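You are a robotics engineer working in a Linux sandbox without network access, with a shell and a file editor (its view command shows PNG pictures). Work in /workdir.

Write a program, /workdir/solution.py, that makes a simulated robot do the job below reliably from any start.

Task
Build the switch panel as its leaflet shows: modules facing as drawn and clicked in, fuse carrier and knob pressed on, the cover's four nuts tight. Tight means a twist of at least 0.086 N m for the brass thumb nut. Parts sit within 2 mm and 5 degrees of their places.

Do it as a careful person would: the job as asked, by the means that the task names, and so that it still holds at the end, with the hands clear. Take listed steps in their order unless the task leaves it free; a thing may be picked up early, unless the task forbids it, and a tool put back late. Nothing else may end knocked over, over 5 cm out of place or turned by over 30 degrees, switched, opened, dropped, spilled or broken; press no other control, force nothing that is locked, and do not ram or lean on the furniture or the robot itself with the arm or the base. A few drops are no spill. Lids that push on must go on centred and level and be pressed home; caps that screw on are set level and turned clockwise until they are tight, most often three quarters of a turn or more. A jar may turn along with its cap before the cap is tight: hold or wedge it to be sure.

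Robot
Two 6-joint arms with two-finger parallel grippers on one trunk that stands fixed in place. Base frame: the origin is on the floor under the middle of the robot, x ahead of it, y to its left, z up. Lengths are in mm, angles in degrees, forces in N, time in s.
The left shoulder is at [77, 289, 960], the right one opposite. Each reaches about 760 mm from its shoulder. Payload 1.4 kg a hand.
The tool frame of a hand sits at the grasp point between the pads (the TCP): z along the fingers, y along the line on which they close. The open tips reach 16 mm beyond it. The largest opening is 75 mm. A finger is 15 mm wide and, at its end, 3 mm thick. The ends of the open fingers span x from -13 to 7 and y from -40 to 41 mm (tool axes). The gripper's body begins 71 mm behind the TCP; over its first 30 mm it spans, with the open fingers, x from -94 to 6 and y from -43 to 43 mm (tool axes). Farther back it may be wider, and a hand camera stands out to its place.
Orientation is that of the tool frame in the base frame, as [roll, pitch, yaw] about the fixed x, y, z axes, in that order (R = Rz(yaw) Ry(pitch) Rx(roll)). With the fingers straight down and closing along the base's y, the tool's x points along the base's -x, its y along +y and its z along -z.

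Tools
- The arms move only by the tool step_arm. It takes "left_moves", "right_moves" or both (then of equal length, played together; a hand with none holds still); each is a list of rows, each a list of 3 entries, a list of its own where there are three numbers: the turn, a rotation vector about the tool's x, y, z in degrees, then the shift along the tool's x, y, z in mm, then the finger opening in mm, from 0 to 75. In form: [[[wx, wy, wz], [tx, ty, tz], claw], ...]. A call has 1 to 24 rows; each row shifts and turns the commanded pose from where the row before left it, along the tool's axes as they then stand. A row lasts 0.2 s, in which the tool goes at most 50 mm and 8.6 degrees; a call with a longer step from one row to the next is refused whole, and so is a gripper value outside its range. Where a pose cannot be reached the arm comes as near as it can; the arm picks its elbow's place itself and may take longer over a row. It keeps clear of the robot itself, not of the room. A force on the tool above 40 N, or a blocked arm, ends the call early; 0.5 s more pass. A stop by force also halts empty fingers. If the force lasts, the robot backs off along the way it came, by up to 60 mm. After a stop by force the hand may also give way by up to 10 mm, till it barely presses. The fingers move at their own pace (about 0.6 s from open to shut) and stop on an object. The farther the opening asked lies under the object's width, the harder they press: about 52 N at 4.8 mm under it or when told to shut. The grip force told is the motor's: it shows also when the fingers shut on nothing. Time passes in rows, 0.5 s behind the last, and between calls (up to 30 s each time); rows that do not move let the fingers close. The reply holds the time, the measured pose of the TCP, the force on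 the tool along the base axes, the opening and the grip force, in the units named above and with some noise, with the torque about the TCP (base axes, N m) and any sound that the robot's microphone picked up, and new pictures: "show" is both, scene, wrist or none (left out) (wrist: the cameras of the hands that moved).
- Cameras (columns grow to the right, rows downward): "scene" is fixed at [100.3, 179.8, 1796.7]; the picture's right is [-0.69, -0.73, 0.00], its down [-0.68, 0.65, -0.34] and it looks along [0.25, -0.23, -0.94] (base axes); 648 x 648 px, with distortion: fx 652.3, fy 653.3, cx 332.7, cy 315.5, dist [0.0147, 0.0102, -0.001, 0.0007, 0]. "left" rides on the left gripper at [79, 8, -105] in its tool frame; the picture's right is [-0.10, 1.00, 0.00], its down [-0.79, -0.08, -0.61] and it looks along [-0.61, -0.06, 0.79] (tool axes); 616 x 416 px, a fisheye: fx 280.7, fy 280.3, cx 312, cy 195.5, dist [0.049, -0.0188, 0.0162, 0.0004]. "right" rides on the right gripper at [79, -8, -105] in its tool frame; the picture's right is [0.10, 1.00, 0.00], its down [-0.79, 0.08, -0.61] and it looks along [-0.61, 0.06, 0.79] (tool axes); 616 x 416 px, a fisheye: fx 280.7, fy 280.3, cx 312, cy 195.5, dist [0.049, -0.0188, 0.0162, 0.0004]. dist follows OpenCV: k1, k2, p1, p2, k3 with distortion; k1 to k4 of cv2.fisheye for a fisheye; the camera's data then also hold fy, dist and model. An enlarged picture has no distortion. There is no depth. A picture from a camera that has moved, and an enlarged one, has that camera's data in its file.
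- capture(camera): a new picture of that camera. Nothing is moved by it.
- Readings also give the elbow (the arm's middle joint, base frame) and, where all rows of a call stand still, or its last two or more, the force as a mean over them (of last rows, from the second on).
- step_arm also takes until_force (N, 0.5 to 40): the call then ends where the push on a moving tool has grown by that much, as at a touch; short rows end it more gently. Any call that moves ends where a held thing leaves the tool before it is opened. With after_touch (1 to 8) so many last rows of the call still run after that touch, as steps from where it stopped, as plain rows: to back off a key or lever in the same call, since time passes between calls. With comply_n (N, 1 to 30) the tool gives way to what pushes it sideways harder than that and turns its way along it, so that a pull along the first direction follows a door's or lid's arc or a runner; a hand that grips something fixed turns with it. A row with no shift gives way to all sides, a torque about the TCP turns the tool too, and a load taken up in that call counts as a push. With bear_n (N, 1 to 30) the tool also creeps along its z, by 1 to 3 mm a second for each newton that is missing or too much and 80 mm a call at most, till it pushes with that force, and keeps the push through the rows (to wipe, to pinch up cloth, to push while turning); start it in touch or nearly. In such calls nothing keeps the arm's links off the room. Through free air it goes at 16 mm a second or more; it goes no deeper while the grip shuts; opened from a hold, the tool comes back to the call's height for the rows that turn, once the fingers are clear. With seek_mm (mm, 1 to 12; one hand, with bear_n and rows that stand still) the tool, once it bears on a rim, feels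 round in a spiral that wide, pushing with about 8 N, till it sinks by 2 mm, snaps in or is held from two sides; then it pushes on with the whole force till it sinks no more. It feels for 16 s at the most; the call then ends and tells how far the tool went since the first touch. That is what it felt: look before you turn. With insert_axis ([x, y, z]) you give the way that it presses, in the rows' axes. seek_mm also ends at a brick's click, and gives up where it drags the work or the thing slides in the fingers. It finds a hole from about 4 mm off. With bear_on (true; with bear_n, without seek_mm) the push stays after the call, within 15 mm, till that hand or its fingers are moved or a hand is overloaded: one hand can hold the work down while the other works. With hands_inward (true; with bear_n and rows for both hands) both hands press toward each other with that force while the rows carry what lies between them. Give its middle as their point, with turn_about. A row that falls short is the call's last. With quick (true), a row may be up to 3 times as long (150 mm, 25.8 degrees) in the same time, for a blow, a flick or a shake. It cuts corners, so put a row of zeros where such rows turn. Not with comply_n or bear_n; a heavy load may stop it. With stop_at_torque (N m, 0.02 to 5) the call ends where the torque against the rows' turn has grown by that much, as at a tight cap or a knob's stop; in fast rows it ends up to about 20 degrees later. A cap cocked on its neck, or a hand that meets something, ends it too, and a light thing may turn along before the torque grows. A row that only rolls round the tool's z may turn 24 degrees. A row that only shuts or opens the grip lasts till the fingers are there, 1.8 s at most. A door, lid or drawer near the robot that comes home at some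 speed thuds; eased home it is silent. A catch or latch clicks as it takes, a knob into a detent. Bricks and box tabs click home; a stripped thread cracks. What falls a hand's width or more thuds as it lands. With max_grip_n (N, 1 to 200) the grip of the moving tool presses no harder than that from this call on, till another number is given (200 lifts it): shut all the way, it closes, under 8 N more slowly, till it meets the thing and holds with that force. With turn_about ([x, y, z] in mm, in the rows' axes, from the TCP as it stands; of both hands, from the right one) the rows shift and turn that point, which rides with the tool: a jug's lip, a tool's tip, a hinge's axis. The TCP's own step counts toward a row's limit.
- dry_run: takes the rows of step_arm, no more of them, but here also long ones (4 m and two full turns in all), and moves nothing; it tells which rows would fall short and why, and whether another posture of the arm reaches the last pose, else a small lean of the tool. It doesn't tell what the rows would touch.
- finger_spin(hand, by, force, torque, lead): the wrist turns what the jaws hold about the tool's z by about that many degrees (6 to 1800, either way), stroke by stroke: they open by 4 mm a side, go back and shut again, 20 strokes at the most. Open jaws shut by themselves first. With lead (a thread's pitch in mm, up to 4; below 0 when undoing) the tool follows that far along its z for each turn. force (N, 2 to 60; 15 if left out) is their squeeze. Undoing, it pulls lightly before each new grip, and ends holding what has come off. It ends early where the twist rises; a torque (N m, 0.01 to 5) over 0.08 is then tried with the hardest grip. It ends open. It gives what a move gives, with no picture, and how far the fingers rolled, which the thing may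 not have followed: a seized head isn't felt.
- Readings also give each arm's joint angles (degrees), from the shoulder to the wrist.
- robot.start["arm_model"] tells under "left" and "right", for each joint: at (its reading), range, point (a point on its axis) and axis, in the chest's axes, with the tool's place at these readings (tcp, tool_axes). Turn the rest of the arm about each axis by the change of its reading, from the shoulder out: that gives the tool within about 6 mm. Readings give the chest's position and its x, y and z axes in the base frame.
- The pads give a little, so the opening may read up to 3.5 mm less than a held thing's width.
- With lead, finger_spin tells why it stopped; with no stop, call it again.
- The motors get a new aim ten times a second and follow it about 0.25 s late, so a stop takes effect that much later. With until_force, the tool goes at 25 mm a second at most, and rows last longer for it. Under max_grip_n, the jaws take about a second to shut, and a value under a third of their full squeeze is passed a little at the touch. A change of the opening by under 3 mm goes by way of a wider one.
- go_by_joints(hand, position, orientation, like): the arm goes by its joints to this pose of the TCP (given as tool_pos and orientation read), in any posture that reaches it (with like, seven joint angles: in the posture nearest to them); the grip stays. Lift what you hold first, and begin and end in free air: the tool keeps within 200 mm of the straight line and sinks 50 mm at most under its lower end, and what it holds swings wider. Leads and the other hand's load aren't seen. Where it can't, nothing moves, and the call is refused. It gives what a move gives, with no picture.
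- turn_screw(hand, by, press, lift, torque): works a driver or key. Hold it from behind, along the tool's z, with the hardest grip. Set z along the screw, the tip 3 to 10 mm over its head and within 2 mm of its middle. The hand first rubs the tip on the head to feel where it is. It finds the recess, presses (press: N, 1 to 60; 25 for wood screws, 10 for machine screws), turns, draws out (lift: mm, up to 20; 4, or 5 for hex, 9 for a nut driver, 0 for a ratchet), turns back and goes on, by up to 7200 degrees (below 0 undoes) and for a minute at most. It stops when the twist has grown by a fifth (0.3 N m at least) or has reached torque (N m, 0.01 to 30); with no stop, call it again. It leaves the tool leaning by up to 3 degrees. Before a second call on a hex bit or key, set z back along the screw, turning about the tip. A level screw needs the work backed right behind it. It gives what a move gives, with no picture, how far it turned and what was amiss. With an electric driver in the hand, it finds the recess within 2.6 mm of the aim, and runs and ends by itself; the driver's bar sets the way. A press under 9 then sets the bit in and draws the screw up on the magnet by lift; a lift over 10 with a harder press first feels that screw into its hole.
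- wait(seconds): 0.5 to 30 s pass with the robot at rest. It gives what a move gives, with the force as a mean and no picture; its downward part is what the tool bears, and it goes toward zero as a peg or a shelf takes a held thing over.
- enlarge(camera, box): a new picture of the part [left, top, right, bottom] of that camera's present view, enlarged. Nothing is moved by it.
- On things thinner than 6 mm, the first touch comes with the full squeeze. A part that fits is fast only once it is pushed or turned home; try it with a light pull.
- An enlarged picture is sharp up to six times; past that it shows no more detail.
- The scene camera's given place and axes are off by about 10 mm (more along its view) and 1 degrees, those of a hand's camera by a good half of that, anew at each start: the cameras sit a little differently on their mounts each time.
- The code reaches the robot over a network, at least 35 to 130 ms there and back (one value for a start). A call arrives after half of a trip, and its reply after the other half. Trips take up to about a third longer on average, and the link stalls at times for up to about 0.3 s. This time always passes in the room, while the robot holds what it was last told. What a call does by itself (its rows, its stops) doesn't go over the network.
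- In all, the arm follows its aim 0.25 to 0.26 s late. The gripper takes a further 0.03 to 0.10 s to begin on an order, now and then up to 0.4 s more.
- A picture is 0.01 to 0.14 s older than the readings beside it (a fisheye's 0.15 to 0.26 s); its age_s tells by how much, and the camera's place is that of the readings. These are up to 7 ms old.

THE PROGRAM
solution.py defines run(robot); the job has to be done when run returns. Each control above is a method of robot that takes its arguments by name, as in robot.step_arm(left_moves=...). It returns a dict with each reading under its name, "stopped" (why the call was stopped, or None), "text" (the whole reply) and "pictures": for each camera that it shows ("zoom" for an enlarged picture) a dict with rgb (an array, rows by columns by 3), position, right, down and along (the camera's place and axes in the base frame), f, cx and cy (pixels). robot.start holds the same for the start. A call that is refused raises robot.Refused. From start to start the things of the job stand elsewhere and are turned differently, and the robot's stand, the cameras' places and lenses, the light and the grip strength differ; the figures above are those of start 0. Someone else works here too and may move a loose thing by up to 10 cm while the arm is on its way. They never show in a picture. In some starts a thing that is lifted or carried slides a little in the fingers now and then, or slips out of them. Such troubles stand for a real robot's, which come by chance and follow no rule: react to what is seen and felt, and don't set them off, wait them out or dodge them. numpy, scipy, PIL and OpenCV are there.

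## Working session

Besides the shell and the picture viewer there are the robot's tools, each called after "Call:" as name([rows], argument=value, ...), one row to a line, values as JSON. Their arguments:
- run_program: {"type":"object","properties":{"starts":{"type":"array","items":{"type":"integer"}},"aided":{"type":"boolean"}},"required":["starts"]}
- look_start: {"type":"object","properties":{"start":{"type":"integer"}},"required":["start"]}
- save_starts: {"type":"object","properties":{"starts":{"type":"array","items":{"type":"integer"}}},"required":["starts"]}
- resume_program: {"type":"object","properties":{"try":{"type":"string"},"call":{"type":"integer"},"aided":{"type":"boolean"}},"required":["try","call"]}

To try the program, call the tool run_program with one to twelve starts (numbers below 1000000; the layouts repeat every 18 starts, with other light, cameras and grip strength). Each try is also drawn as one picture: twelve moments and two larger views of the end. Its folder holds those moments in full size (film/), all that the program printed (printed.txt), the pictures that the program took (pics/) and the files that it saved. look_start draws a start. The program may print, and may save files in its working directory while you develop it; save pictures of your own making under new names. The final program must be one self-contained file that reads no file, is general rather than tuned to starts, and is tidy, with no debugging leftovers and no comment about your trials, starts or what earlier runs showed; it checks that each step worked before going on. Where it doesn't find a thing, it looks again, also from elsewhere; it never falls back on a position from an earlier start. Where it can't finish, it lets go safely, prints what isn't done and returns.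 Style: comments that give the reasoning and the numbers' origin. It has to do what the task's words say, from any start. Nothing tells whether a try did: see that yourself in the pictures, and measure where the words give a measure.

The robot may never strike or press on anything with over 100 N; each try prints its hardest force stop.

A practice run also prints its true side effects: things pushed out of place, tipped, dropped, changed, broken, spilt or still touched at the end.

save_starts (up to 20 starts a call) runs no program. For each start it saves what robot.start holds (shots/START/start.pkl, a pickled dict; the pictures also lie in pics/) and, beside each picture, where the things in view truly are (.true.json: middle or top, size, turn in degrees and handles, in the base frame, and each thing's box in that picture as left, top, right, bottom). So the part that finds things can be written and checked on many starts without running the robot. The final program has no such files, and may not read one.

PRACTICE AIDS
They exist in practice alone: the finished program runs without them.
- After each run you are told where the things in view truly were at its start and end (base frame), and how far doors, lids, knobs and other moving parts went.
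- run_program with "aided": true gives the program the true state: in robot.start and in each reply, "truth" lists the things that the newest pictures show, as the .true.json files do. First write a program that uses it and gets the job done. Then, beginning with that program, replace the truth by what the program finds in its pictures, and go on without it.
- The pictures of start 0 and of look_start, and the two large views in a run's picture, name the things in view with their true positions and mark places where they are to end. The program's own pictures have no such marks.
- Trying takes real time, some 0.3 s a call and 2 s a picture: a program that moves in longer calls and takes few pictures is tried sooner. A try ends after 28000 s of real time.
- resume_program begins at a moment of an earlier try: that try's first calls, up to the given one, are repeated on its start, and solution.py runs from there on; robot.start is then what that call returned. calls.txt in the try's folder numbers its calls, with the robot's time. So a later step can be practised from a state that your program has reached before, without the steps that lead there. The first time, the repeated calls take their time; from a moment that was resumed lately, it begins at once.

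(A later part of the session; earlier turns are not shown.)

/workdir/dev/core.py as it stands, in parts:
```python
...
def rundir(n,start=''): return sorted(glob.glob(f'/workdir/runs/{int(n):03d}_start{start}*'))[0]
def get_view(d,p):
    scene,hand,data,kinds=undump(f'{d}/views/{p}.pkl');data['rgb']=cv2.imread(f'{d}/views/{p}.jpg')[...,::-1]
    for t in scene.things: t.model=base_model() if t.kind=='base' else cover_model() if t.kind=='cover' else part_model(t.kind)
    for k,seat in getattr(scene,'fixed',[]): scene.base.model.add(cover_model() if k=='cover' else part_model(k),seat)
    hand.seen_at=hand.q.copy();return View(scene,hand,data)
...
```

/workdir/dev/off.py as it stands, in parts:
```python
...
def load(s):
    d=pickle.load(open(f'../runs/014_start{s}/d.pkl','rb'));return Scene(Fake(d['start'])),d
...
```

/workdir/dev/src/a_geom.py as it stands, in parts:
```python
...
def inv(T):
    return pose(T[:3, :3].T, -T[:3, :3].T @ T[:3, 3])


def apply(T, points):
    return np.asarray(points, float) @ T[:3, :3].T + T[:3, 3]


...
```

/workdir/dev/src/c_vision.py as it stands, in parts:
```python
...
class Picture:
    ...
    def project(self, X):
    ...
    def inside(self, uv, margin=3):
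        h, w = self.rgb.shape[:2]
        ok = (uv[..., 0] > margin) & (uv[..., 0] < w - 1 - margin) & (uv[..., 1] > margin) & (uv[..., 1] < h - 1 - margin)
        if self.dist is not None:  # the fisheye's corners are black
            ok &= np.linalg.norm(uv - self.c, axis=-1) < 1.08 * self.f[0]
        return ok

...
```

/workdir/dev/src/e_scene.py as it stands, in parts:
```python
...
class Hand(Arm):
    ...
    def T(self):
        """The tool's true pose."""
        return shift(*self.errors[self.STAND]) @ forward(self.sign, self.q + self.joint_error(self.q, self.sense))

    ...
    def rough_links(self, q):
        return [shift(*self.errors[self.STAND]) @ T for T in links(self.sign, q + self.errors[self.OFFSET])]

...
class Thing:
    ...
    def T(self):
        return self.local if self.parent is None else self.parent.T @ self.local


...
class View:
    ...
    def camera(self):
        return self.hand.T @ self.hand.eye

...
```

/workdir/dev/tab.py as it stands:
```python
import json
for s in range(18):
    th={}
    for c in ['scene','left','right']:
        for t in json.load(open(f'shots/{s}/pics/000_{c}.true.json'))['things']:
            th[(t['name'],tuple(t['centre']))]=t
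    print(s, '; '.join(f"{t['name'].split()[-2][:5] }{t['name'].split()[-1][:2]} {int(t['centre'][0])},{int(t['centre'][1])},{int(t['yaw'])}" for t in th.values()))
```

```bash
cd /workdir/dev; cat src/h_look.py src/i_handle.py src/j_job.py hooks.py tests/common.py tests/p2.py
```

```text
# ----------------------------------------------------------------------------------------------
# Moving about and looking
# ----------------------------------------------------------------------------------------------

class Lookout:
    """Moves the hands through free air and keeps the scene up to date from their pictures."""

    def __init__(self, robot):
        self.robot, self.scene, self.room = robot, Scene(robot), Room()
        self.planner = Mover(self.scene, self.room)
        self.base, self.cover = self.scene.base, self.scene.cover
        self.right, self.left = self.scene.hands
        self.parked = set()

    def travel(self, hand, T, pace=1.0):
        """Bring a hand to pose T; the other one makes room."""
        for other in self.scene.hands:
            if other is not hand:
                self.park(other)
        self.go(hand, hand.reading(T), pace)

    def go(self, hand, q, pace=1.0):
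        self.parked.discard(hand)
        hand.fall_in_step()
        hand.follow(self.planner.route(hand, q, hand.claw), pace)

    def park(self, hand):
        if hand not in self.parked:
            self.go(hand, backward(hand.sign, parking(hand)))
            self.parked.add(hand)

    def look(self, hand, points=None, margin=15.0):
        """A picture at rest: the whole view, or an enlarged one of these points and a margin (mm)."""
        hand.note(self.robot.wait(seconds=0.5))
        if points is None:
            return View(self.scene, hand, self.robot.capture(camera=hand.side)["pictures"][hand.side])
        X = apply(inv(hand.T @ hand.eye), np.reshape(points, (-1, 3)))
        uv, size = hand.lens.project(X), np.array(hand.lens.rgb.shape[1::-1])
        # Beyond six times, enlarging brings out nothing more.
        side = np.clip(np.ptp(uv, axis=0).max() + 2 * margin * hand.lens.f[0] / np.linalg.norm(X, axis=1).min(), size[0] / 6, 400)
        corner = np.clip((uv.min(0) + uv.max(0) - side) / 2, 0, size - side)
        reply = self.robot.enlarge(camera=hand.side, box=np.r_[corner, corner + side].round().astype(int).tolist())
        return View(self.scene, hand, reply["pictures"]["zoom"])

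    def look_at(self, hand, point, **how):
        """A whole view with the point in it, or None if the hand has no such view."""
        T = self.planner.viewpoint(hand, np.r_[point[:2], TABLE + 20], **how)
        if T is None:
            return None
        self.travel(hand, T)
        return self.look(hand)

    def nearer(self, point):
        """The hands, the one whose shoulder is nearer to the point first."""
        return sorted(self.scene.hands, key=lambda hand: hand.sign * point[1])

    def check_fingers(self, hand):
        """See where the fingers lie in the picture: that tells how the camera sits on the hand."""
        tips = [(x, y * (hand.width / 2 + 10), z) for x, z in ((5, FINGER_TIP), (-30, -12), (5, -20)) for y in (-1, 1)]
        return self.look(hand, apply(hand.T, tips), 12).track(None, 0.7)

    def bearings(self, view):
        """Put the arm's model right from all that shows in a whole view; notes which parts are gone."""
        if self.base.known and view.shows(self.base) > 0.25 and not view.track(self.base, 0.6):
            self.scene.loosen(self.base, (20, 0, 0, 5))  # it stands loose on the table
            if not view.track(self.base, 0.7):
                find_large(view, self.base)
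        table = colours(view.picture.smooth, view.hand.grey)["table"]
        things = [thing for thing in self.scene.known if thing is not self.base and thing.parent is None]
        for thing in sorted(things, key=lambda thing: np.linalg.norm((thing.T - view.camera)[:3, 3]))[:7]:
            if view.shows(thing) > 0.7 and not view.track(thing, 0.7):
                mask = silhouette(view, [(thing.model, thing.T)])
                if (table * mask).sum() > 0.7 * mask.sum():
                    log("gone", thing.kind, thing.T[:2, 3])  #DEV
                    thing.known = False

    def calibrate(self):
        """Find the base, and learn each arm's errors by looking at it from several sides."""
        for hand in (self.left, self.right):
            self.park(hand)
            hand.set_claw(75)
        for hand in self.scene.hands:
            if not any(self.check_fingers(hand) for _ in range(2)):
                log("fingers not found")  #DEV
        for hand in self.scene.hands:
            seen, guess = 0, np.array([400.0, 30.0])  # the base stands between the arms
            for turned in (0, 70, -40, 30, 0, -70):
                view = self.look_at(hand, self.base.T[:2, 3] if self.base.known else guess, turned=turned * hand.sign)
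                if view is not None:
                    seen += find_large(view, self.base)
                    self.room.learn(view)
                    guess = self.room.corner + [165, -450]  # in front of the leaflet
                    log("calib", hand.side, turned, seen, self.room.corner, twist(self.base.T))  #DEV
                if seen == 3:
                    break
        if not self.base.known:
            raise Trouble("the base was not found")

    def take_stock(self, view, near, within):
        """Identify the strange patches that a whole view shows clearly; gives those that it doesn't."""
        unclear = []
        for point in sorted(blobs(view, self.room), key=lambda point: np.linalg.norm(point[:2] - near[:2])):
            missing = [thing for thing in self.scene.things if not thing.known and thing.kind not in DRAWINGS]
            if not missing or any(np.linalg.norm((thing.T[:3, 3] - point)[:2]) < 22 for thing in self.scene.known):
                continue
            if np.linalg.norm(point[:2] - near[:2]) > within or not view.clear_at(point):
                unclear.append(point)
                continue
            close = self.look(view.hand, point, 50)
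            results = identify(close, point, dict.fromkeys(thing.kind for thing in missing))
            log("ident", point[:2], [(k, round(float(s), 2)) for s, k, _ in results[:2]], results[0][2].why if results else "")  #DEV
            if not results or results[0][0] < max([0.5] + [score + 0.1 for score, _, _ in results[1:2]]):
                unclear.append(point)
                continue
            _, kind, fit = results[0]
            thing, T = next(thing for thing in missing if thing.kind == kind), close.camera @ fit.T
            self.scene.put(thing, flat(*T[:2, 3], TABLE, yaw_of(T)), None, (12, 0.1, 0.1, 10))
            thing.known = self.scene.absorb(view.hand, thing, fit)
        return unclear

    def search(self, wanted, first=()):
        """Look at the given places and then all over the table till the wanted things are known."""
        sweep = [self.room.corner + offset for offset in
                 ((200, -130), (170, -290), (60, -470), (110, -650), (110, -830), (320, -830), (320, -700), (330, -130))]
        for turned in (0, 50, -50):
            places, visited = [np.array(place[:2]) for place in list(first) + sweep], []
            while places and not all(thing.known for thing in wanted):
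                place = places.pop(0)
                hand = self.nearer(place)[0]
                view = self.look_at(hand, place, turned=turned)
                if view is None:
                    continue
                visited.append(place)
                self.bearings(view)
                if not self.cover.known:
                    find_large(view, self.cover)
                self.room.learn(view)
                for point in self.take_stock(view, place, 190):
                    if self.room.holds(point, 15) and all(np.linalg.norm(point[:2] - other) > 45 for other in places + visited):
                        places.append(point[:2])
        missing = [thing.kind for thing in wanted if not thing.known]
        if missing:
            raise Trouble("not found: " + ", ".join(missing))
# ----------------------------------------------------------------------------------------------
# Picking things up, setting them down, and fitting them
# ----------------------------------------------------------------------------------------------

class Handler(Lookout):
    def sight(self, hand, things, points, margin=20.0):
        """Put these things right from one close picture of the points."""
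        view = self.look(hand, points, margin)
        for thing in things:
            if not view.track(thing):
                self.scene.loosen(thing, (4, 4, 6, 6) if thing.parent else (4, 0, 0, 3))
                if not view.track(thing, 0.65):
                    raise Trouble(f"the {thing.kind} is not where it should be")

    def align(self, hand, goal, things, points, within):
        """Lower the tool to the pose goal() till a picture shows that it stands there.

        Gives how much higher it stands than it should.
        """
        for attempt in range(6):
            hand.lower(goal(), 16, within)
            self.sight(hand, things, points())
            miss = hand.T[:3, 3] - goal()[:3, 3]
            log("align", miss, rotvec(hand.T[:3, :3] @ goal()[:3, :3].T), "short", hand.short)  #DEV
            if np.linalg.norm(miss[:2]) < within * (1 + attempt / 4) and abs(miss[2]) < 3:
                return miss[2] - hand.short[2]
        raise Trouble(f"the {hand.side} hand does not come to rest where it should")

    def pick(self, move):
        hand, thing = move.hand, move.thing
        skew, drop = flat(0, 0, 0, move.skew), thing.model.height + 4 - GRIPS[thing.kind][0]
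        hand.set_claw(opening_for(move.width, move.skew))
        self.travel(hand, standoff(thing.T @ skew @ move.grasp))
        self.scene.loosen(thing, (1.5, 0, 0, 1.5))
        self.sight(hand, [thing], corners_of(thing), 35)
        high = self.align(hand, lambda: shift(z=drop) @ thing.T @ skew @ move.grasp, [thing], lambda: corners_of(thing), 2.5)
        hand.slide((0, 0, -drop - high))
        hand.set_claw(0)
        log("shut", hand.width, hand.squeeze, hand.short)  #DEV
        if abs(hand.width + 1 - move.width) > 3:  # the pads give by about a millimetre
            raise Trouble(f"the fingers did not close on the {thing.kind}")
        self.scene.put(thing, thing.T @ skew, hand, (1.5, 1, 2, 3))
        hand.slide((0, 0, 30))
        self.sight(hand, [thing], corners_of(thing))
        log("held", twist(move.grasp @ thing.local))  #DEV

    def let_go(self, hand, parent, spread, rise):
        thing = self.scene.held(hand)
        hand.set_claw(hand.width + 1 + LOOSE)
        self.scene.put(thing, thing.T, parent, spread)
        hand.slide((0, 0, rise))

    def set_down(self, hand, T):
        """Stand the held thing on the table at the pose T."""
        thing = self.scene.held(hand)
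        self.travel(hand, standoff(T @ inv(thing.local)))
        self.scene.loosen(thing, (0.3, 0.3, 0.5, 0.5))
        view = self.look(hand)
        self.bearings(view)
        self.sight(hand, [thing], corners_of(thing))
        hand.lower(shift(z=12) @ T @ inv(thing.local), 16, 3)
        hand.slide((0, 0, -15))  # the arm is so soft that 3 mm too far make only 2 N
        self.let_go(hand, None, (0, 0, 0, 0), 30)
        self.scene.put(thing, flat(*T[:2, 3], TABLE, yaw_of(T)), None, (4, 0.1, 0.1, 4))
        self.sight(hand, [thing], corners_of(thing))

    def bring(self, hand, seat, hover, within):
        """Hold a thing over its seat on the base; gives its height over the seat."""
        thing = self.scene.held(hand)

        def points():
            self.scene.loosen(thing, (0.2, 0.2, 0.3, 0.3))
            return np.r_[corners_of(thing), corners_of(thing, self.base.T @ seat)]

        return hover + self.align(hand, lambda: shift(z=hover) @ self.base.T @ seat @ inv(thing.local), [self.base, thing], points, within)

    def approach(self, hand, seat, hover):
        thing = self.scene.held(hand)
        self.travel(hand, shift(z=hover + 20) @ self.base.T @ seat @ inv(thing.local))
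        self.scene.loosen(thing, (0.5, 0.5, 1, 1))
        view = self.look(hand)
        self.bearings(view)
        view.track(thing)

    def offset(self, hand, thing, seat):
        """Where a picture shows a thing to be, in the axes of its seat."""
        self.scene.loosen(thing, (0.4, 1, 1, 1))
        self.scene.loosen(self.base, (0.5, 0, 0, 0.2))
        self.sight(hand, [self.base, thing], corners_of(thing), 25)
        log("offset", twist(inv(self.base.T @ seat) @ thing.T), "short", hand.short, hand.force, *truth_rel(self, thing.kind, thing.T[:3, 3])[3:7])  #DEV
        return inv(self.base.T @ seat) @ thing.T

    def set_in(self, hand, seat, hover, depth, within):
        """Lower the held thing into its seat till it is depth short of home, and let it go."""
        thing = self.scene.held(hand)
        self.approach(hand, seat, hover)
        for _ in range(4):
            hand.slide((0, 0, depth - self.bring(hand, seat, hover, within)))
            if self.offset(hand, thing, seat)[2, 3] < ENTRY[thing.kind] - 3.5:
                return self.let_go(hand, self.base, (0.5, 5, 2, 1), 22)
            hand.slide((0, 0, hover - depth))
        raise Trouble(f"the {thing.kind} does not go in")

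    def press(self, hand, thing, seat):
        """Press a thing home with the fingertips."""
        top, opening = PRESS[thing.kind]
        R = hand.T[:3, :3]
        across = abs((R.T @ (self.base.T @ seat)[:3, 0])[1]) > 0.7
        hand.set_claw(opening[int(across)])
        for force, gap in ((12, 1.0), (18, 1.5), (24, 1.5)):
            self.offset(hand, thing, seat)
            high = self.align(hand, lambda: tip_pose(R, *apply(thing.T, (0, 0, top + 7))), [self.base, thing], lambda: corners_of(thing), 2.5)
            hand.slide((0, 0, -7 - high - (inv(self.base.T @ seat) @ thing.T)[2, 3]))
            hand.push(-force * UP)
            hand.push(0 * UP)
            hand.slide((0, 0, 22))
            self.scene.put(thing, self.base.T @ seat, self.base, (0.3, 3, 1, 1))
            if self.offset(hand, thing, seat)[2, 3] < gap:
                return
        raise Trouble(f"the {thing.kind} does not go home")


ENTRY = {**{kind: BODY for kind in WIDTH}, "knob": 9.0, "carrier": 9.0}
PRESS = {"fuse base": (FLANGE, (34, 12)), "lamp": (33, (4, 4)), "rocker": (33.2, (4, 4)), "dimmer": (FLANGE, (24, 24)),
         "usb": (FLANGE, (24, 24)), "socket": (FLANGE, (30, 30)), "knob": (15.2, (6, 6)), "carrier": (22, (4, 4))}
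class Job(Handler):
    def fetch(self, kind, seat, depth):
        """Get a thing of this kind into a hand that can bring it to the seat; gives hand and seat."""
        for _ in range(3):
            things = [thing for thing in self.scene.things if thing.kind == kind]
            if not any(thing.known for thing in things):
                self.search(things[:1], [things[0].T[:2, 3]])
            move, direct = self.planner.plan([thing for thing in things if thing.known], self.base.T @ seat, depth)
            log("PLAN", kind, move.hand.side, round(move.cost, 1), "lean", round(tilt_of(move.grasp @ pose(DOWN))), "skew", move.skew, move.thing.T[:2, 3], "" if direct else move.target[:2, 3])  #DEV
            seat_turned = inv(self.base.T) @ move.target
            self.pick(move)
            if direct:
                return move.hand, seat_turned
            self.set_down(move.hand, move.target)
        raise Trouble(f"no hand can bring the {kind} to its place")

    def fit_module(self, kind, x, y):
        hand, seat = self.fetch(kind, shift(x, y, DECK - BODY), 13.5)
        thing = self.scene.held(hand)
        self.set_in(hand, seat, 37, 8, 0.9)
        self.press(hand, thing, seat)
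        self.scene.fix(thing, seat)
import pickle,time as _time,os,traceback
np.set_printoptions(precision=2,suppress=True,linewidth=170)
_T0=_time.time()
class Wrap:
    calls=0;pics=0;sim=0;spent={}
    def __init__(s,robot): s.r=robot;s.start=robot.start;s.Refused=robot.Refused
    def __getattr__(s,name):
        def f(**k):
            t=_time.time();out=getattr(s.r,name)(**k);e=Wrap.spent.setdefault(name,[0,0]);e[0]+=1;e[1]=round(e[1]+_time.time()-t,1)
            if e[0]==1 and name in('capture','enlarge'): log(name,list(out))
            Wrap.calls+=1;Wrap.sim=out.get('time',Wrap.sim);Wrap.pics+=len(out.get('pictures') or {})
            if out.get('pictures'): Wrap.truth=out.get('truth')
            if out.get('stopped'): log('STOPPED',name,out['stopped'])
            if 'short' in out['text'] or 'reach' in out['text']: log('TEXT',out['text'][:260].replace('\n',' | '))
            for w in ('click','thud','crack','sound'):
                if w in out['text'].lower(): log('HEARD',[l for l in out['text'].split('\n') if w in l.lower()][0][:200]);break
            return out
        return f
def log(*a):
    with open('log.txt','a') as f: print(f'[{_time.time()-_T0:4.0f} c{Wrap.calls} p{Wrap.pics}]',*a,file=f)
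def track_log(view,thing,fit,before,found):
    with open('track.txt','a') as f: print(f'p{Wrap.pics}',view.hand.side,'wide' if view.picture.dist is not None else 'zoom',thing.kind if thing else 'fingers',int(found),round(fit.share,2),fit.count,'chi',round(getattr(fit,'chi',-1),1),twist(inv(before)@fit.T),file=f)
class _P(pickle.Pickler):
    def persistent_id(s,o):
        if isinstance(o,Wrap): return 'robot'
        if isinstance(o,type) and globals().get(o.__name__) is o: return 'class:'+o.__name__
def dump(obj,name):
    with open(name,'wb') as f: _P(f).dump(obj)
def undump(name,robot=None):
    class U(pickle.Unpickler):
        def persistent_load(s,i): return robot if i=='robot' else globals()[i[6:]]
    return U(open(name,'rb')).load()
_init=View.__init__
def _view_init(s,scene,hand,data):
    _init(s,scene,hand,data)
    if os.path.isdir('views'):
        keep=[(h.lens,h.reply) for h in scene.hands]
        for h in scene.hands: h.lens=h.reply=None
        models=[t.model for t in scene.things]
        for t in scene.things: t.model=None
        dump((scene,hand,{k:v for k,v in data.items() if k!='rgb'},[t.kind for t in scene.things]),f'views/{Wrap.pics}.pkl')
        cv2.imwrite(f'views/{Wrap.pics}.jpg',np.asarray(data['rgb'])[...,2::-1],[1,97])
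        for h,(a,b) in zip(scene.hands,keep): h.lens,h.reply=a,b
        for t,m in zip(scene.things,models): t.model=m
View.__init__=_view_init
import subprocess,re
NAMES={'panelba':'base','coverpl':'cover','fuseba':'fuse base','lampmo':'lamp','rockesw':'rocker','dimmemo':'dimmer','usbmo':'usb','sockemo':'socket','fuseca':'carrier','dimmekn':'knob','thumbnu':'nut'}
def start_no(): return int(re.search(r'start(\d+)',os.getcwd()).group(1))
def preload(job):
    line=subprocess.run(['python3','dev/tab.py'],cwd='/workdir',capture_output=True,text=True).stdout.strip().split('\n')[start_no()%18]
    sc=job.scene;off=0
    for item in line.split(' ',1)[1].split('; '):
        name,v=item.split();x,y,yaw=map(float,v.split(','))
        if name=='panelba': off=(sc.base.T@shift(-7))[:2,3]-[x,y];log('gauge',off);continue
        t=next(t for t in sc.things if t.kind==NAMES[name] and not t.known)
        sc.put(t,flat(x+off[0],y+off[1],TABLE+(12 if t.kind=='cover' else 0),yaw),None,(4,.1,.1,2))
def truth_rel(job,word,near):
    """true pose of the named thing relative to the true base, and the base"""
    tr=Wrap.truth or [];tr=tr['things'] if isinstance(tr,dict) else tr
    b=[t for t in tr if 'panel base' in t['name']];c=[t for t in tr if word in t['name'] and not (word=='dimmer' and 'knob' in t['name'])]
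    if not b or not c: return 'no truth',[t['name'] for t in tr]
    B=flat(*b[0]['centre'][:2],740,b[0]['yaw'])@shift(7)
    t=min(c,key=lambda t:np.linalg.norm(np.array(t['centre'])-near))
    return apply(inv(B),t['centre']),'yaw',wrap(t['yaw']-b[0]['yaw']),'tilt',t['tilt'],'foot',t['foot_top_z'][0]-740,'base',b[0]['centre'][:2],b[0]['yaw']
def run(robot):
    os.mkdir('views');job=Job(Wrap(robot));sc=job.scene
    job.calibrate();preload(job);job.search([t for t in sc.things if t.kind=='nut']);log('corner',job.room.corner)
    for step in LEAFLET:
        for _ in range(3):
            try: job.fit_module(*step);break
            except Trouble:
                log(traceback.format_exc()[-330:])
                if any(sc.held(h) for h in sc.hands) or any(t.parent is sc.base for t in sc.known): log('sim',Wrap.sim);return
                for h in sc.hands:
                    if h not in job.parked: h.set_claw(60);job.bearings(job.look(h))
        dump(job,f'job_{Wrap.calls}.pkl')
    log('sim',Wrap.sim,Wrap.spent)
```

```bash
cd /workdir; cat dev/lg; grep -n -E "STOPPED|PLAN|Trouble|TEXT|OUT OF" runs/019_start27/log.txt | cut -c1-260; echo; grep -n -E "STOPPED|Trouble|TEXT|OUT OF" runs/019_start19/log.txt | cut -c1-260; ls runs/019_start27 runs/019_start27/film
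```

```text
#!/bin/bash
# lg RUN_START [grep -v pattern]
f=$(ls -d /workdir/runs/$(printf %03d $((10#${1%_*})))_start${1#*_}* | head -1)/log.txt
grep -v -E "calib|large|enlarge \[|capture \[|^ *File|^ *[~^]+$|^ *raise|^$|Traceback|^    [a-z]|${2:-zzzz}" $f | sed -E 's/^\[ *([0-9]+) c([0-9]+) p([0-9]+)\]/\3/; s/<run_path>.//; s/  +/ /g; s/\[ /[/g' | cut -c1-170
49:[ 196 c155 p61] PLAN fuse base right 0.9 lean 20 skew 0 [ 554.76 -477.66] 
59:    raise Trouble(f"the {hand.side} hand does not come to rest where it should")
60:<run_path>.Trouble: the right hand does not come to rest where it should
62:[ 244 c193 p69] PLAN fuse base right 0.9 lean 20 skew 0 [ 556.56 -478.07] 
63:[ 249 c198 p70] STOPPED step_arm stopped in row 4 (right hand): the arm was blocked; the commanded pose is now the measured one
67:    raise Trouble(f"the {self.side} arm was stopped: {self.reply['stopped']}")
68:<run_path>.Trouble: the right arm was stopped: stopped in row 4 (right hand): the arm was blocked; the commanded pose is now the measured one
70:[ 252 c201 p71] PLAN fuse base right 0.9 lean 20 skew 0 [ 555.95 -478.32] 
71:[ 258 c207 p72] STOPPED step_arm stopped in row 4 (right hand): the arm was blocked; the commanded pose is now the measured one
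75:    raise Trouble(f"the {self.side} arm was stopped: {self.reply['stopped']}")
76:<run_path>.Trouble: the right arm was stopped: stopped in row 4 (right hand): the arm was blocked; the commanded pose is now the measured one
78:[ 261 c210 p73] PLAN lamp right 0.8 lean 15 skew 0 [ 373.8  -197.91] 
89:[ 319 c256 p84] PLAN rocker right 0.8 lean 15 skew 0 [ 465.09 -348.95] 
99:[ 369 c296 p94] PLAN rocker right 0.8 lean 15 skew 0 [ 377.19 -286.11] 
110:[ 430 c342 p105] PLAN rocker right 0.8 lean 10 skew 0 [ 451.75 -201.66] 
120:[ 477 c380 p115] PLAN rocker right 3.6 lean 35 skew 0 [ 574.93 -388.74] 
121:[ 485 c386 p116] STOPPED step_arm stopped in row 6 (right hand): the arm was blocked (forearm on something outside); the commanded pose is now the measured one
125:    raise Trouble(f"the {self.side} arm was stopped: {self.reply['stopped']}")
126:<run_path>.Trouble: the right arm was stopped: stopped in row 6 (right hand): the arm was blocked (forearm on something outside); the commanded pose is now the measured one
128:[ 491 c389 p117] PLAN rocker right 3.8 lean 35 skew 0 [ 575.71 -388.34] 
129:[ 497 c395 p118] STOPPED step_arm stopped in row 4 (right hand): the arm was blocked (forearm on something outside); the commanded pose is now the measured one
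133:    raise Trouble(f"the {self.side} arm was stopped: {self.reply['stopped']}")
134:<run_path>.Trouble: the right arm was stopped: stopped in row 4 (right hand): the arm was blocked (forearm on something outside); the commanded pose is now the measured one
136:[ 502 c398 p119] PLAN rocker right 3.8 lean 35 skew 0 [ 575.92 -388.48] 
137:[ 505 c401 p119] OUT OF STEP [ 0.12 -0.    0.15  3.28 -0.35 -0.47] time: 552.1
152:    raise Trouble(f"the {self.side} arm fell short")
153:<run_path>.Trouble: the right arm fell short
155:[ 507 c404 p120] PLAN dimmer right 0.2 lean 10 skew 0 [ 498.51 -414.65] 
165:[ 553 c442 p130] PLAN usb right 0.4 lean 10 skew 0 [ 286.02 -293.22] 
175:[ 604 c482 p140] PLAN socket right 0.2 lean 10 skew 0 [ 358.29 -406.88] 
186:[ 654 c525 p151] PLAN socket right 0.3 lean 10 skew 0 [ 450.17 -287.34] 
196:[ 702 c563 p161] PLAN socket right 5.5 lean 35 skew -30 [ 561.81 -290.69] 
197:[ 707 c565 p161] STOPPED step_arm stopped in row 17 (right hand): the arm was blocked (forearm on something outside); the commanded pose is now the measured one
200:    raise Trouble(f"the {self.side} arm was stopped: {self.reply['stopped']}")
201:<run_path>.Trouble: the right arm was stopped: stopped in row 17 (right hand): the arm was blocked (forearm on something outside); the commanded pose is now the measured one
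203:[ 712 c568 p162] PLAN socket right 5.5 lean 35 skew -30 [ 561.84 -290.72] 
204:[ 719 c574 p163] OUT OF STEP [-3.32 -6.01 -0.54  7.78  0.07  0.02] time: 803.3
218:    raise Trouble(f"the {self.side} arm fell short")
219:<run_path>.Trouble: the right arm fell short
221:[ 724 c577 p164] PLAN socket right 5.6 lean 35 skew -30 [ 563.15 -289.72] 
222:[ 727 c580 p164] OUT OF STEP [-0.45 -0.94  0.11  3.35  0.01  0.06] time: 812.1
237:    raise Trouble(f"the {self.side} arm fell short")
238:<run_path>.Trouble: the right arm fell short

113:[ 668 c518 p150] STOPPED step_arm stopped in row 4 (right hand): the arm was blocked (forearm on something outside); the commanded pose is now the measured one
117:    raise Trouble(f"the {self.side} arm was stopped: {self.reply['stopped']}")
118:<run_path>.Trouble: the right arm was stopped: stopped in row 4 (right hand): the arm was blocked (forearm on something outside); the commanded pose is now the measured one
121:[ 677 c527 p152] STOPPED step_arm stopped in row 4 (right hand): the arm was blocked (forearm on something outside); the commanded pose is now the measured one
125:    raise Trouble(f"the {self.side} arm was stopped: {self.reply['stopped']}")
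126:<run_path>.Trouble: the right arm was stopped: stopped in row 4 (right hand): the arm was blocked (forearm on something outside); the commanded pose is now the measured one
129:[ 686 c536 p154] STOPPED step_arm stopped in row 4 (right hand): the arm was blocked (forearm on something outside); the commanded pose is now the measured one
133:    raise Trouble(f"the {self.side} arm was stopped: {self.reply['stopped']}")
134:<run_path>.Trouble: the right arm was stopped: stopped in row 4 (right hand): the arm was blocked (forearm on something outside); the commanded pose is now the measured one
142:    raise Trouble(f"the {thing.kind} is not where it should be")
143:<run_path>.Trouble: the dimmer is not where it should be
runs/019_start27:
calls.txt
film
film.png
job_210.pkl
job_256.pkl
job_296.pkl
job_342.pkl
job_380.pkl
job_404.pkl
job_442.pkl
job_482.pkl
job_525.pkl
job_563.pkl
job_583.pkl
log.txt
pics
printed.txt
solution.py
track.txt
views

runs/019_start27/film:
00_0s.png
01_38s.png
02_62s.png
03_99s.png
04_140s.png
05_199s.png
06_249s.png
07_348s.png
08_482s.png
09_631s.png
10_702s.png
11_814s.png
```

```bash
cd /workdir; cat dev/core.py dev/show.py dev/plan_test.py; python3 dev/tab.py | cut -c1-330 | sed -n '2p;10p'
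```

```text
import glob,pickle,sys,time,json
from PIL import Image
for _f in sorted(glob.glob('/workdir/dev/src/*.py'))+['/workdir/dev/hooks.py']: exec(compile(open(_f).read(),_f,'exec'))
def log(*a): print(*a)
def track_log(*a): pass
View.__init__=_init
def rundir(n,start=''): return sorted(glob.glob(f'/workdir/runs/{int(n):03d}_start{start}*'))[0]
def get_view(d,p):
    scene,hand,data,kinds=undump(f'{d}/views/{p}.pkl');data['rgb']=cv2.imread(f'{d}/views/{p}.jpg')[...,::-1]
    for t in scene.things: t.model=base_model() if t.kind=='base' else cover_model() if t.kind=='cover' else part_model(t.kind)
    for k,seat in getattr(scene,'fixed',[]): scene.base.model.add(cover_model() if k=='cover' else part_model(k),seat)
    hand.seen_at=hand.q.copy();return View(scene,hand,data)
def overlay(v,things=None):
    im=(255*(v.picture.rgb/255.)**.7).astype(np.uint8)
    for t in [None]+list(v.scene.known if things is None else things):
        T=v.scene.expect(v.hand,t)[0];m=v.fingers if t is None else t.model
        P=visible_edges(m,T,v.picture,() if t is None else v.screens(t))[0]
        for u in v.picture.project(apply(T,P)): cv2.circle(im,(int(u[0]*8),int(u[1]*8)),6,(255,0,255) if t is None or t.kind=='base' else (0,255,0),-1,cv2.LINE_AA,3)
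    return im
def sheet(ims,cols=3,size=420):
    ims=[cv2.resize(i,(int(i.shape[1]*size/i.shape[0]),size),interpolation=cv2.INTER_AREA) for i in ims];w=max(i.shape[1] for i in ims)
    ims=[np.pad(i,((0,0),(0,w-i.shape[1]),(0,0))) for i in ims];ims+=[ims[0]*0]*(-len(ims)%cols)
    Image.fromarray(np.vstack([np.hstack(ims[i:i+cols]) for i in range(0,len(ims),cols)])).save('/workdir/dev/v/a.png')
def draw_boxes(v,im,boxes,clip):
    for T,h in boxes:
        c=np.array(list(itertools.product((-1,1),repeat=3)))*h
        for a in c:
            for e in c:
                if (a!=e).sum()==1:
                    P=apply(T,np.linspace(a,e,500));P=P[(P[:,2]>739)&(P[:,0]<clip)];X=apply(inv(v.camera),P);X=X[X[:,2]>0]
                    for u in v.picture.project(X):
                        if 0<=u[0]<im.shape[1] and 0<=u[1]<im.shape[0]: im[int(u[1]),int(u[0])]=(255,255,0)
    return im

def next_view(v,d,p):
    """the view p seen with the scene as it stands after v"""
    w=get_view(d,p);h=v.scene.hands[w.scene.hands.index(w.hand)];h.q,h.sense,h.width=w.hand.q,w.hand.sense,w.hand.width
    w.scene,w.hand=v.scene,h;v.scene.arrive(h);return w
def tr(v,t,least=.55):
    f=v.fit(t);b=v.scene.expect(v.hand,t)[0];sd=np.sqrt(np.diag(v.scene.doubt(v.scene.expect(v.hand,t)[1])));ok=f.share>least and v.scene.absorb(v.hand,t,f)
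    print(t.kind,ok,round(f.share,2),f.count,'chi',round(getattr(f,'chi',-1),1),twist(inv(b)@f.T),'sd',sd);return f
# python3 show.py RUN[_START] p1 p2 ... [raw] [cols=N] [size=N]
from core import *
a=sys.argv[1:];d=rundir(*a[0].split('_'));o=dict(x.split('=') for x in a if '=' in x)
vs=[get_view(d,p) for p in a[1:] if p.isdigit()]
sheet([(255*(v.picture.rgb/255.)**.7).astype(np.uint8) if 'raw' in a else overlay(v) for v in vs],int(o.get('cols',3)),int(o.get('size',420)))
from core import *
import re,subprocess
class Fake:
    def __init__(s,start): s.start=start
START=pickle.load(open('../runs/014_start18/d.pkl','rb'))['start']
NAMES={'panelba':'base','coverpl':'cover','fuseba':'fuse base','lampmo':'lamp','rockesw':'rocker','dimmemo':'dimmer','usbmo':'usb','sockemo':'socket','fuseca':'carrier','dimmekn':'knob','thumbnu':'nut'}
LAY=subprocess.run(['python3','dev/tab.py'],cwd='/workdir',capture_output=True,text=True).stdout.strip().split('\n')
FRONT={0:305,1:255,4:355,5:260,7:355,8:350,9:215,14:305,17:220}
CORNER={1:(253,538),4:(352,495)}
def layout(n,cls=Lookout):
    job=cls(Fake(START));sc=job.scene
    for item in LAY[n].split(' ',1)[1].split('; '):
        name,v=item.split();x,y,yaw=map(float,v.split(','));t=next(t for t in sc.things if t.kind==NAMES[name] and not t.known)
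        sc.put(t,flat(x,y,TABLE+(12 if t.kind=='cover' else 0),yaw)@shift(7 if t.kind=='base' else 0),None,(1,1,1,1))
    job.room.corner=np.array([FRONT.get(n,sc.base.T[0,3]-170),sc.cover.T[1,3]+115])
    for t in sc.known:
        if t.kind!='cover' and t.T[0,3]>job.room.corner[0]+290 and t.T[1,3]<0: job.room.corner[1]=max(job.room.corner[1],t.T[1,3]+680+(34 if t.kind in WIDTH else 24))
    if n in CORNER: job.room.corner=np.array(CORNER[n],float)
    for h in sc.hands: h.q=backward(h.sign,parking(h))
    return job
def describe(m,direct):
    lean=np.degrees(np.arcsin(np.linalg.norm(m.grasp[:2,2])))
    return f"{m.hand.side[0]}{m.cost:.1f}/{lean:.0f}"+(f"s{m.skew}" if m.skew else "")+("" if direct else ">")
def why(P,h,thing,T,opening,depth=0,inset=0,leans=range(0,18,2)):
    poses=T@grasps(thing.kind,inset)[0];boxes=P.obstacles(h,thing)
    for k in range(len(poses)):
        row=[]
        for l in leans:
            low=shift(z=depth)@poses[k,l];q=h.rough_reading(np.array([low,shift(z=40)@low,standoff(low)]))
            if np.isnan(q).any() or q[:,2].min()<28: row.append('far');continue
            m=np.minimum(q-JOINT_LOW,JOINT_HIGH-q)
            if m.min()<4: row.append(f'j{m.min(0).argmin()}');continue
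            g=np.array([P.gaps(h,q,opening[k],[b]) for b in boxes]);i=np.unravel_index(g.argmin(),g.shape);row.append(f'{g.min():.0f}@{i[0]}.{i[1]}')
        print(h.side[0],'heading',round(yaw_of(T)+k*360/len(poses)),' '.join(f'{LEANS[l]}:{r}' for l,r in zip(leans,row)))
if __name__=='__main__':
  for n in map(int,sys.argv[1:]):
    job=layout(n);sc=job.scene;P=job.planner;out=[];t0=time.time()
    steps=[(k,shift(x,y,DECK-BODY),13.5) for k,x,y in LEAFLET]+[('cover',shift(z=DECK),20),('knob',shift(67.5,37,DECK+11),3),('carrier',shift(-78.75,37,DECK+1),3)]
    for kind,target,depth in steps:
        s=kind[:2]+':'
        for _ in range(3):
            parts=[t for t in sc.known if t.kind==kind and t.parent is None]
            try: m,direct=P.plan(parts,sc.base.T@target,depth)
            except Trouble: s+=f'NONE{parts[0].T[:2,3]-job.room.corner}';part=parts[0];break
            part=m.thing;s+=describe(m,direct);sc.put(part,m.target,None,(1,1,1,1))
            if direct: break
        out.append(s);sc.put(part,sc.base.T@target,sc.base,(1,1,1,1))
    print(n,' '.join(out),round(time.time()-t0))
1 panelba 431,89,-91; coverpl 434,424,1; fuseba 582,-168,-105; lampmo 306,-23,155; rockesw 475,-343,-60; rockesw 426,-146,64; rockesw 638,-177,-180; rockesw 608,-234,-82; dimmemo 336,-155,82; usbmo 371,-337,-72; sockemo 312,-252,72; sockemo 409,-215,-52; sockemo 515,-212,-87; fuseca 587,-277,-109; dimmekn 443,-279,177; thumbnu 2
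9 panelba 383,-6,-87; coverpl 403,315,-5; fuseba 548,-478,-81; lampmo 364,-196,-82; rockesw 367,-284,95; rockesw 457,-347,101; rockesw 568,-387,120; rockesw 442,-200,-68; dimmemo 490,-413,-43; usbmo 277,-293,-107; sockemo 441,-286,-59; sockemo 348,-406,-122; sockemo 553,-289,10; fuseca 243,-171,144; dimmekn 287,-446,-9; thumbnu 
```

View /workdir/runs/019_start27/film/10_702s.png

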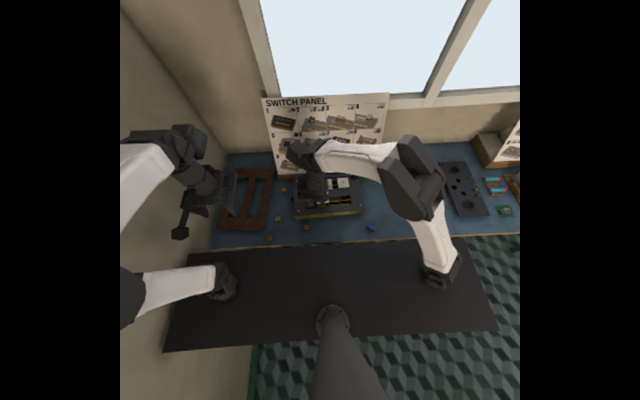

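```bash
cd /workdir; sed -n 136,152p runs/019_start27/log.txt | cut -c1-200;  sed -n 49,60p runs/019_start27/log.txt | cut -c1-200; grep corner runs/019_start27/log.txt; sed -n '565p;386p;198p' runs/019_start27/calls.txt | cut -c1-300; ls runs/019_start27/pics | head -5
```

```text
[ 502 c398 p119] PLAN rocker right 3.8 lean 35 skew 0 [ 575.92 -388.48] 
[ 505 c401 p119] OUT OF STEP [ 0.12 -0.    0.15  3.28 -0.35 -0.47] time: 552.1
left_tool_pos: [245.3, 303.0, 966.5]
left_orientation: [179.6, 0.0, -180.0]
left_wrist_force: [-0.3, 0.4, -0.4]
left_moment: [0.0, -0.03, -0.01]
left_grip_width: 75.1
left_grasp_force: 0.1
left_joint angles: [-0.5, -9.3, 0.0, 116.2, 73.0, 90.4, -0.5]
left_elbow: [37.4, 300.5, 1220.6]
rig
[ 505 c401 p119] ^^^^^^^^^^^^^^^^^^^^^^^^^^
  File "solution.py", line 1437, in go
    hand.follow(self.planner.route(hand, q, hand.claw), pace)
    ~~~~~~~~~~~^^^^^^^^^^^^^^^^^^^^^^^^^^^^^^^^^^^^^^^^^^^^^^
  File "solution.py", line 248, in follow
    raise Trouble(f"the {self.side} arm fell short")
[ 196 c155 p61] PLAN fuse base right 0.9 lean 20 skew 0 [ 554.76 -477.66] 
[ 209 c165 p63] align [ -5.91 -15.93  16.  ] [-0.32 -0.84 -1.75] short [ -4.29 -13.92  14.62]
[ 216 c170 p64] align [ -6.89 -15.12  16.69] [ 0.03 -0.58 -2.01] short [ -6.04 -14.7   16.31]
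[ 222 c175 p65] align [ -9.04 -15.25  17.24] [ 0.05  0.   -2.13] short [ -8.84 -14.79  17.34]
[ 228 c180 p66] align [ -8.39 -16.23  16.62] [-0.26 -0.27 -2.08] short [ -8.09 -15.77  16.67]
[ 234 c185 p67] align [-10.26 -15.08  18.05] [ 0.09  0.3  -1.75] short [ -9.83 -14.85  18.03]
[ 240 c190 p68] align [ -9.76 -15.09  17.67] [ 0.15  0.11 -1.93] short [ -9.53 -14.57  17.67]
[ 240 c190 p68] 93, in pick
    high = self.align(hand, lambda: shift(z=drop) @ thing.T @ skew @ move.grasp, [thing], lambda: corners_of(thing), 2.5)
  File "solution.py", line 1584, in align
    raise Trouble(f"the {hand.side} hand does not come to rest where it should")
<run_path>.Trouble: the right hand does not come to rest where it should
[ 195 c155 p61] corner [210. 435.]
    high = self.align(hand, lambda: shift(z=drop) @ thing.T @ skew @ move.grasp, [thing], lambda: corners_of(thing), 2.5)
198 255.6 s step_arm
386 531.6 s step_arm
565 790.0 s step_arm
000_left.json
000_left.png
000_right.json
000_right.png
000_scene.json
```

```bash
cd /workdir/dev; cat > /tmp/blk.py <<'E'
from core import *
for d,ps in ((rundir(19,27),(62,63,68,70,116,117,118,119,162,163,164)),(rundir(19,19),(150,151,152,153,154,155))):
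  for p in ps:
    v=get_view(d,p);h=v.hand
    el,pi,sw,to=h.rough_links(h.q)
    print(p,h.side,'q',h.q.round(0),'elbow',el[:3,3].round(0),'pitch',pi[:3,3].round(0),'swing',sw[:3,3].round(0),'tool',h.T[:3,3].round(0),'z',h.T[:3,2].round(2),'x',h.T[:3,0].round(2))
E
cp /tmp/blk.py blk.py; python3 blk.py; python3 show.py 19_27 62 63 raw cols=2 size=400; ls ../runs/019_start27/pics | grep scene
```

```text
62 right q [-23.  52.  61.  54.  79. -30.] elbow [ 267. -386. 1125.] pitch [ 498. -480. 1089.] swing [ 519. -488. 1019.] tool [ 531. -484.  842.] z [ 0.32  0.06 -0.94] x [-0.93 -0.15 -0.33]
63 right q [-22.  58.  59.  48.  79. -29.] elbow [ 281. -392. 1103.] pitch [ 510. -484. 1050.] swing [ 533. -493.  980.] tool [ 548. -492.  806.] z [ 0.35  0.04 -0.94] x [-0.93 -0.13 -0.35]
68 right q [-22.  58.  58.  50.  80. -29.] elbow [ 283. -393. 1103.] pitch [ 511. -486. 1049.] swing [ 532. -494.  979.] tool [ 545. -493.  809.] z [ 0.34  0.05 -0.94] x [-0.93 -0.12 -0.34]
70 right q [-20.  52.  59.  54.  79. -29.] elbow [ 273. -380. 1126.] pitch [ 507. -465. 1086.] swing [ 528. -472. 1016.] tool [ 541. -471.  848.] z [ 0.34  0.06 -0.94] x [-0.92 -0.17 -0.34]
116 right q [ -1.  45.  77.  42. 118.  52.] elbow [ 262. -305. 1150.] pitch [ 501. -308. 1072.] swing [ 527. -309. 1003.] tool [ 553. -359.  833.] z [ 0.28 -0.49 -0.83] x [-0.43  0.7  -0.56]
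117 right q [ -1.  46.  76.  44. 117.  48.] elbow [ 262. -305. 1150.] pitch [ 503. -308. 1075.] swing [ 527. -309. 1005.] tool [ 546. -356.  835.] z [ 0.26 -0.46 -0.85] x [-0.51  0.68 -0.53]
118 right q [ -1.  46.  76.  44. 119.  53.] elbow [ 262. -305. 1150.] pitch [ 503. -308. 1075.] swing [ 527. -309. 1005.] tool [ 548. -359.  837.] z [ 0.26 -0.49 -0.83] x [-0.44  0.7  -0.56]
119 right q [ -1.  46.  75.  46. 117.  49.] elbow [ 263. -305. 1150.] pitch [ 504. -308. 1078.] swing [ 527. -309. 1007.] tool [ 542. -355.  837.] z [ 0.24 -0.46 -0.85] x [-0.52  0.68 -0.52]
162 right q [-10.  50.  67.  60.  56. -75.] elbow [ 272. -337. 1137.] pitch [ 515. -378. 1086.] swing [ 527. -380. 1013.] tool [ 543. -327.  842.] z [ 0.2   0.52 -0.83] x [-0.32 -0.77 -0.55]
163 right q [-10.  50.  66.  61.  55. -77.] elbow [ 273. -337. 1136.] pitch [ 517. -377. 1087.] swing [ 527. -379. 1014.] tool [ 542. -323.  845.] z [ 0.18  0.54 -0.82] x [-0.3  -0.77 -0.57]
164 right q [ -9.  50.  67.  58.  55. -73.] elbow [ 273. -337. 1136.] pitch [ 516. -376. 1081.] swing [ 529. -378. 1008.] tool [ 546. -324.  839.] z [ 0.21  0.53 -0.82] x [-0.34 -0.75 -0.57]
150 right q [ -0.  53.  71.  26.  48. -48.] elbow [ 293. -302. 1121.] pitch [ 531. -302. 1037.] swing [ 569. -302.  973.] tool [ 613. -216.  825.] z [ 0.37  0.66 -0.65] x [-0.34 -0.56 -0.76]
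151 right q [ -0.  54.  69.  28.  48. -47.] elbow [ 295. -302. 1119.] pitch [ 534. -300. 1039.] swing [ 571. -300.  975.] tool [ 614. -217.  827.] z [ 0.36  0.66 -0.66] x [-0.35 -0.56 -0.75]
152 right q [ -0.  53.  70.  27.  48. -48.] elbow [ 295. -303. 1120.] pitch [ 533. -304. 1038.] swing [ 571. -304.  974.] tool [ 614. -220.  829.] z [ 0.37  0.66 -0.65] x [-0.34 -0.56 -0.76]
153 right q [ -0.  53.  69.  28.  48. -47.] elbow [ 295. -302. 1119.] pitch [ 534. -301. 1038.] swing [ 571. -301.  974.] tool [ 610. -217.  827.] z [ 0.35  0.66 -0.66] x [-0.36 -0.56 -0.75]
154 right q [ -0.  53.  70.  26.  48. -48.] elbow [ 294. -303. 1121.] pitch [ 532. -304. 1040.] swing [ 571. -304.  977.] tool [ 616. -219.  833.] z [ 0.38  0.66 -0.65] x [-0.32 -0.56 -0.76]
155 right q [ -0.  53.  69.  28.  48. -47.] elbow [ 294. -302. 1120.] pitch [ 534. -301. 1041.] swing [ 571. -301.  977.] tool [ 612. -217.  831.] z [ 0.36  0.66 -0.65] x [-0.35 -0.56 -0.76]
000_scene.json
000_scene.png
```

View /workdir/runs/019_start27/film/05_199s.png

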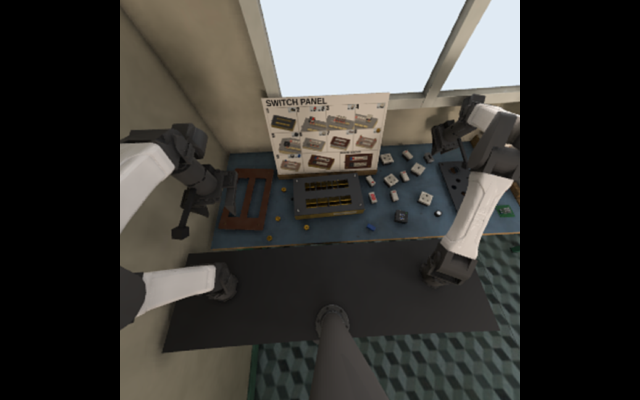

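```bash
cd /workdir/dev; cat > blk.py <<'E'
from core import *
d=rundir(19,27)
out=[]
for p in range(1,62):
    v=get_view(d,p)
    if v.picture.dist is None: continue
    X=apply(inv(v.camera),np.array([[620,y,1000] for y in (-600,-450,-300)]));uv=v.picture.project(X)
    if v.picture.inside(uv).any(): print(p,v.hand.side,v.camera[:3,3].round(0),uv.round(0).tolist())
E
python3 blk.py; python3 - <<'E'
import json,cv2
print(json.load(open('/workdir/runs/019_start27/pics/000_scene.json')))
im=cv2.imread('/workdir/runs/019_start27/pics/000_scene.png');cv2.imwrite('/workdir/dev/v/a.png',im)
E
```

```text
6 left [ 309.   53. 1004.] [[230.0, 406.0], [264.0, 408.0], [318.0, 408.0]]
7 left [ 412.   97. 1005.] [[509.0, 374.0], [532.0, 366.0], [569.0, 351.0]]
8 left [ 281.    6. 1007.] [[86.0, 373.0], [127.0, 384.0], [190.0, 396.0]]
11 left [ 274.  182. 1006.] [[128.0, 388.0], [155.0, 394.0], [194.0, 401.0]]
18 right [ 389. -376.  970.] [[111.0, 356.0], [252.0, 389.0], [447.0, 389.0]]
21 right [ 397. -322.  969.] [[-124.0, 276.0], [15.0, 339.0], [212.0, 387.0]]
22 left [387. 332. 981.] [[12.0, 325.0], [27.0, 330.0], [47.0, 338.0]]
23 right [ 223. -475.  989.] [[441.0, 409.0], [562.0, 381.0], [686.0, 331.0]]
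28 right [ 312. -492.  989.] [[375.0, 414.0], [528.0, 391.0], [674.0, 338.0]]
36 right [ 267. -488.  993.] [[413.0, 405.0], [547.0, 378.0], [679.0, 327.0]]
42 right [ 231. -536.  989.] [[523.0, 387.0], [653.0, 341.0], [785.0, 276.0]]
52 right [ 362. -500.  988.] [[343.0, 420.0], [525.0, 396.0], [688.0, 334.0]]
57 right [ 376. -502.  969.] [[336.0, 391.0], [523.0, 380.0], [694.0, 334.0]]
{'position': [23.5, -3.4, 1472.4], 'right': [-0.0493, -0.9988, 0.0], 'down': [-0.892, 0.044, -0.4499], 'along': [0.4493, -0.0222, -0.8931], 'f': 323.5, 'cx': 332.7, 'cy': 315.5, 'fy': 324.0, 'dist': [0.0147, 0.0102, -0.001, 0.0007, 0], 'model': 'radial', 'age_s': 0.031}
```

View /workdir/dev/v/a.png

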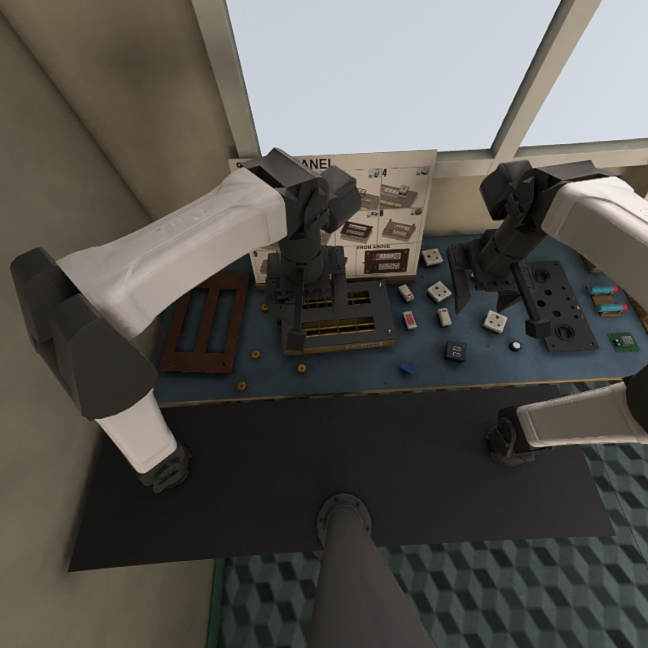

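```bash
cd /workdir/dev; ls ../shots | head -50 | tr '\n' ' '; python3 - <<'E'
import json,cv2,numpy as np
im=cv2.imread('/workdir/runs/019_start27/pics/000_scene.png')
a=cv2.resize(im[100:280,400:600],None,fx=4,fy=4,interpolation=cv2.INTER_CUBIC)
b=cv2.resize(im[100:280,190:390],None,fx=4,fy=4,interpolation=cv2.INTER_CUBIC)
cv2.imwrite('/workdir/dev/v/a.png',(255*(np.hstack([b,a])/255.)**.7).astype(np.uint8))
E
```

```text
0 1 10 11 12 13 14 15 16 17 2 3 4 5 6 7 8 9 
```

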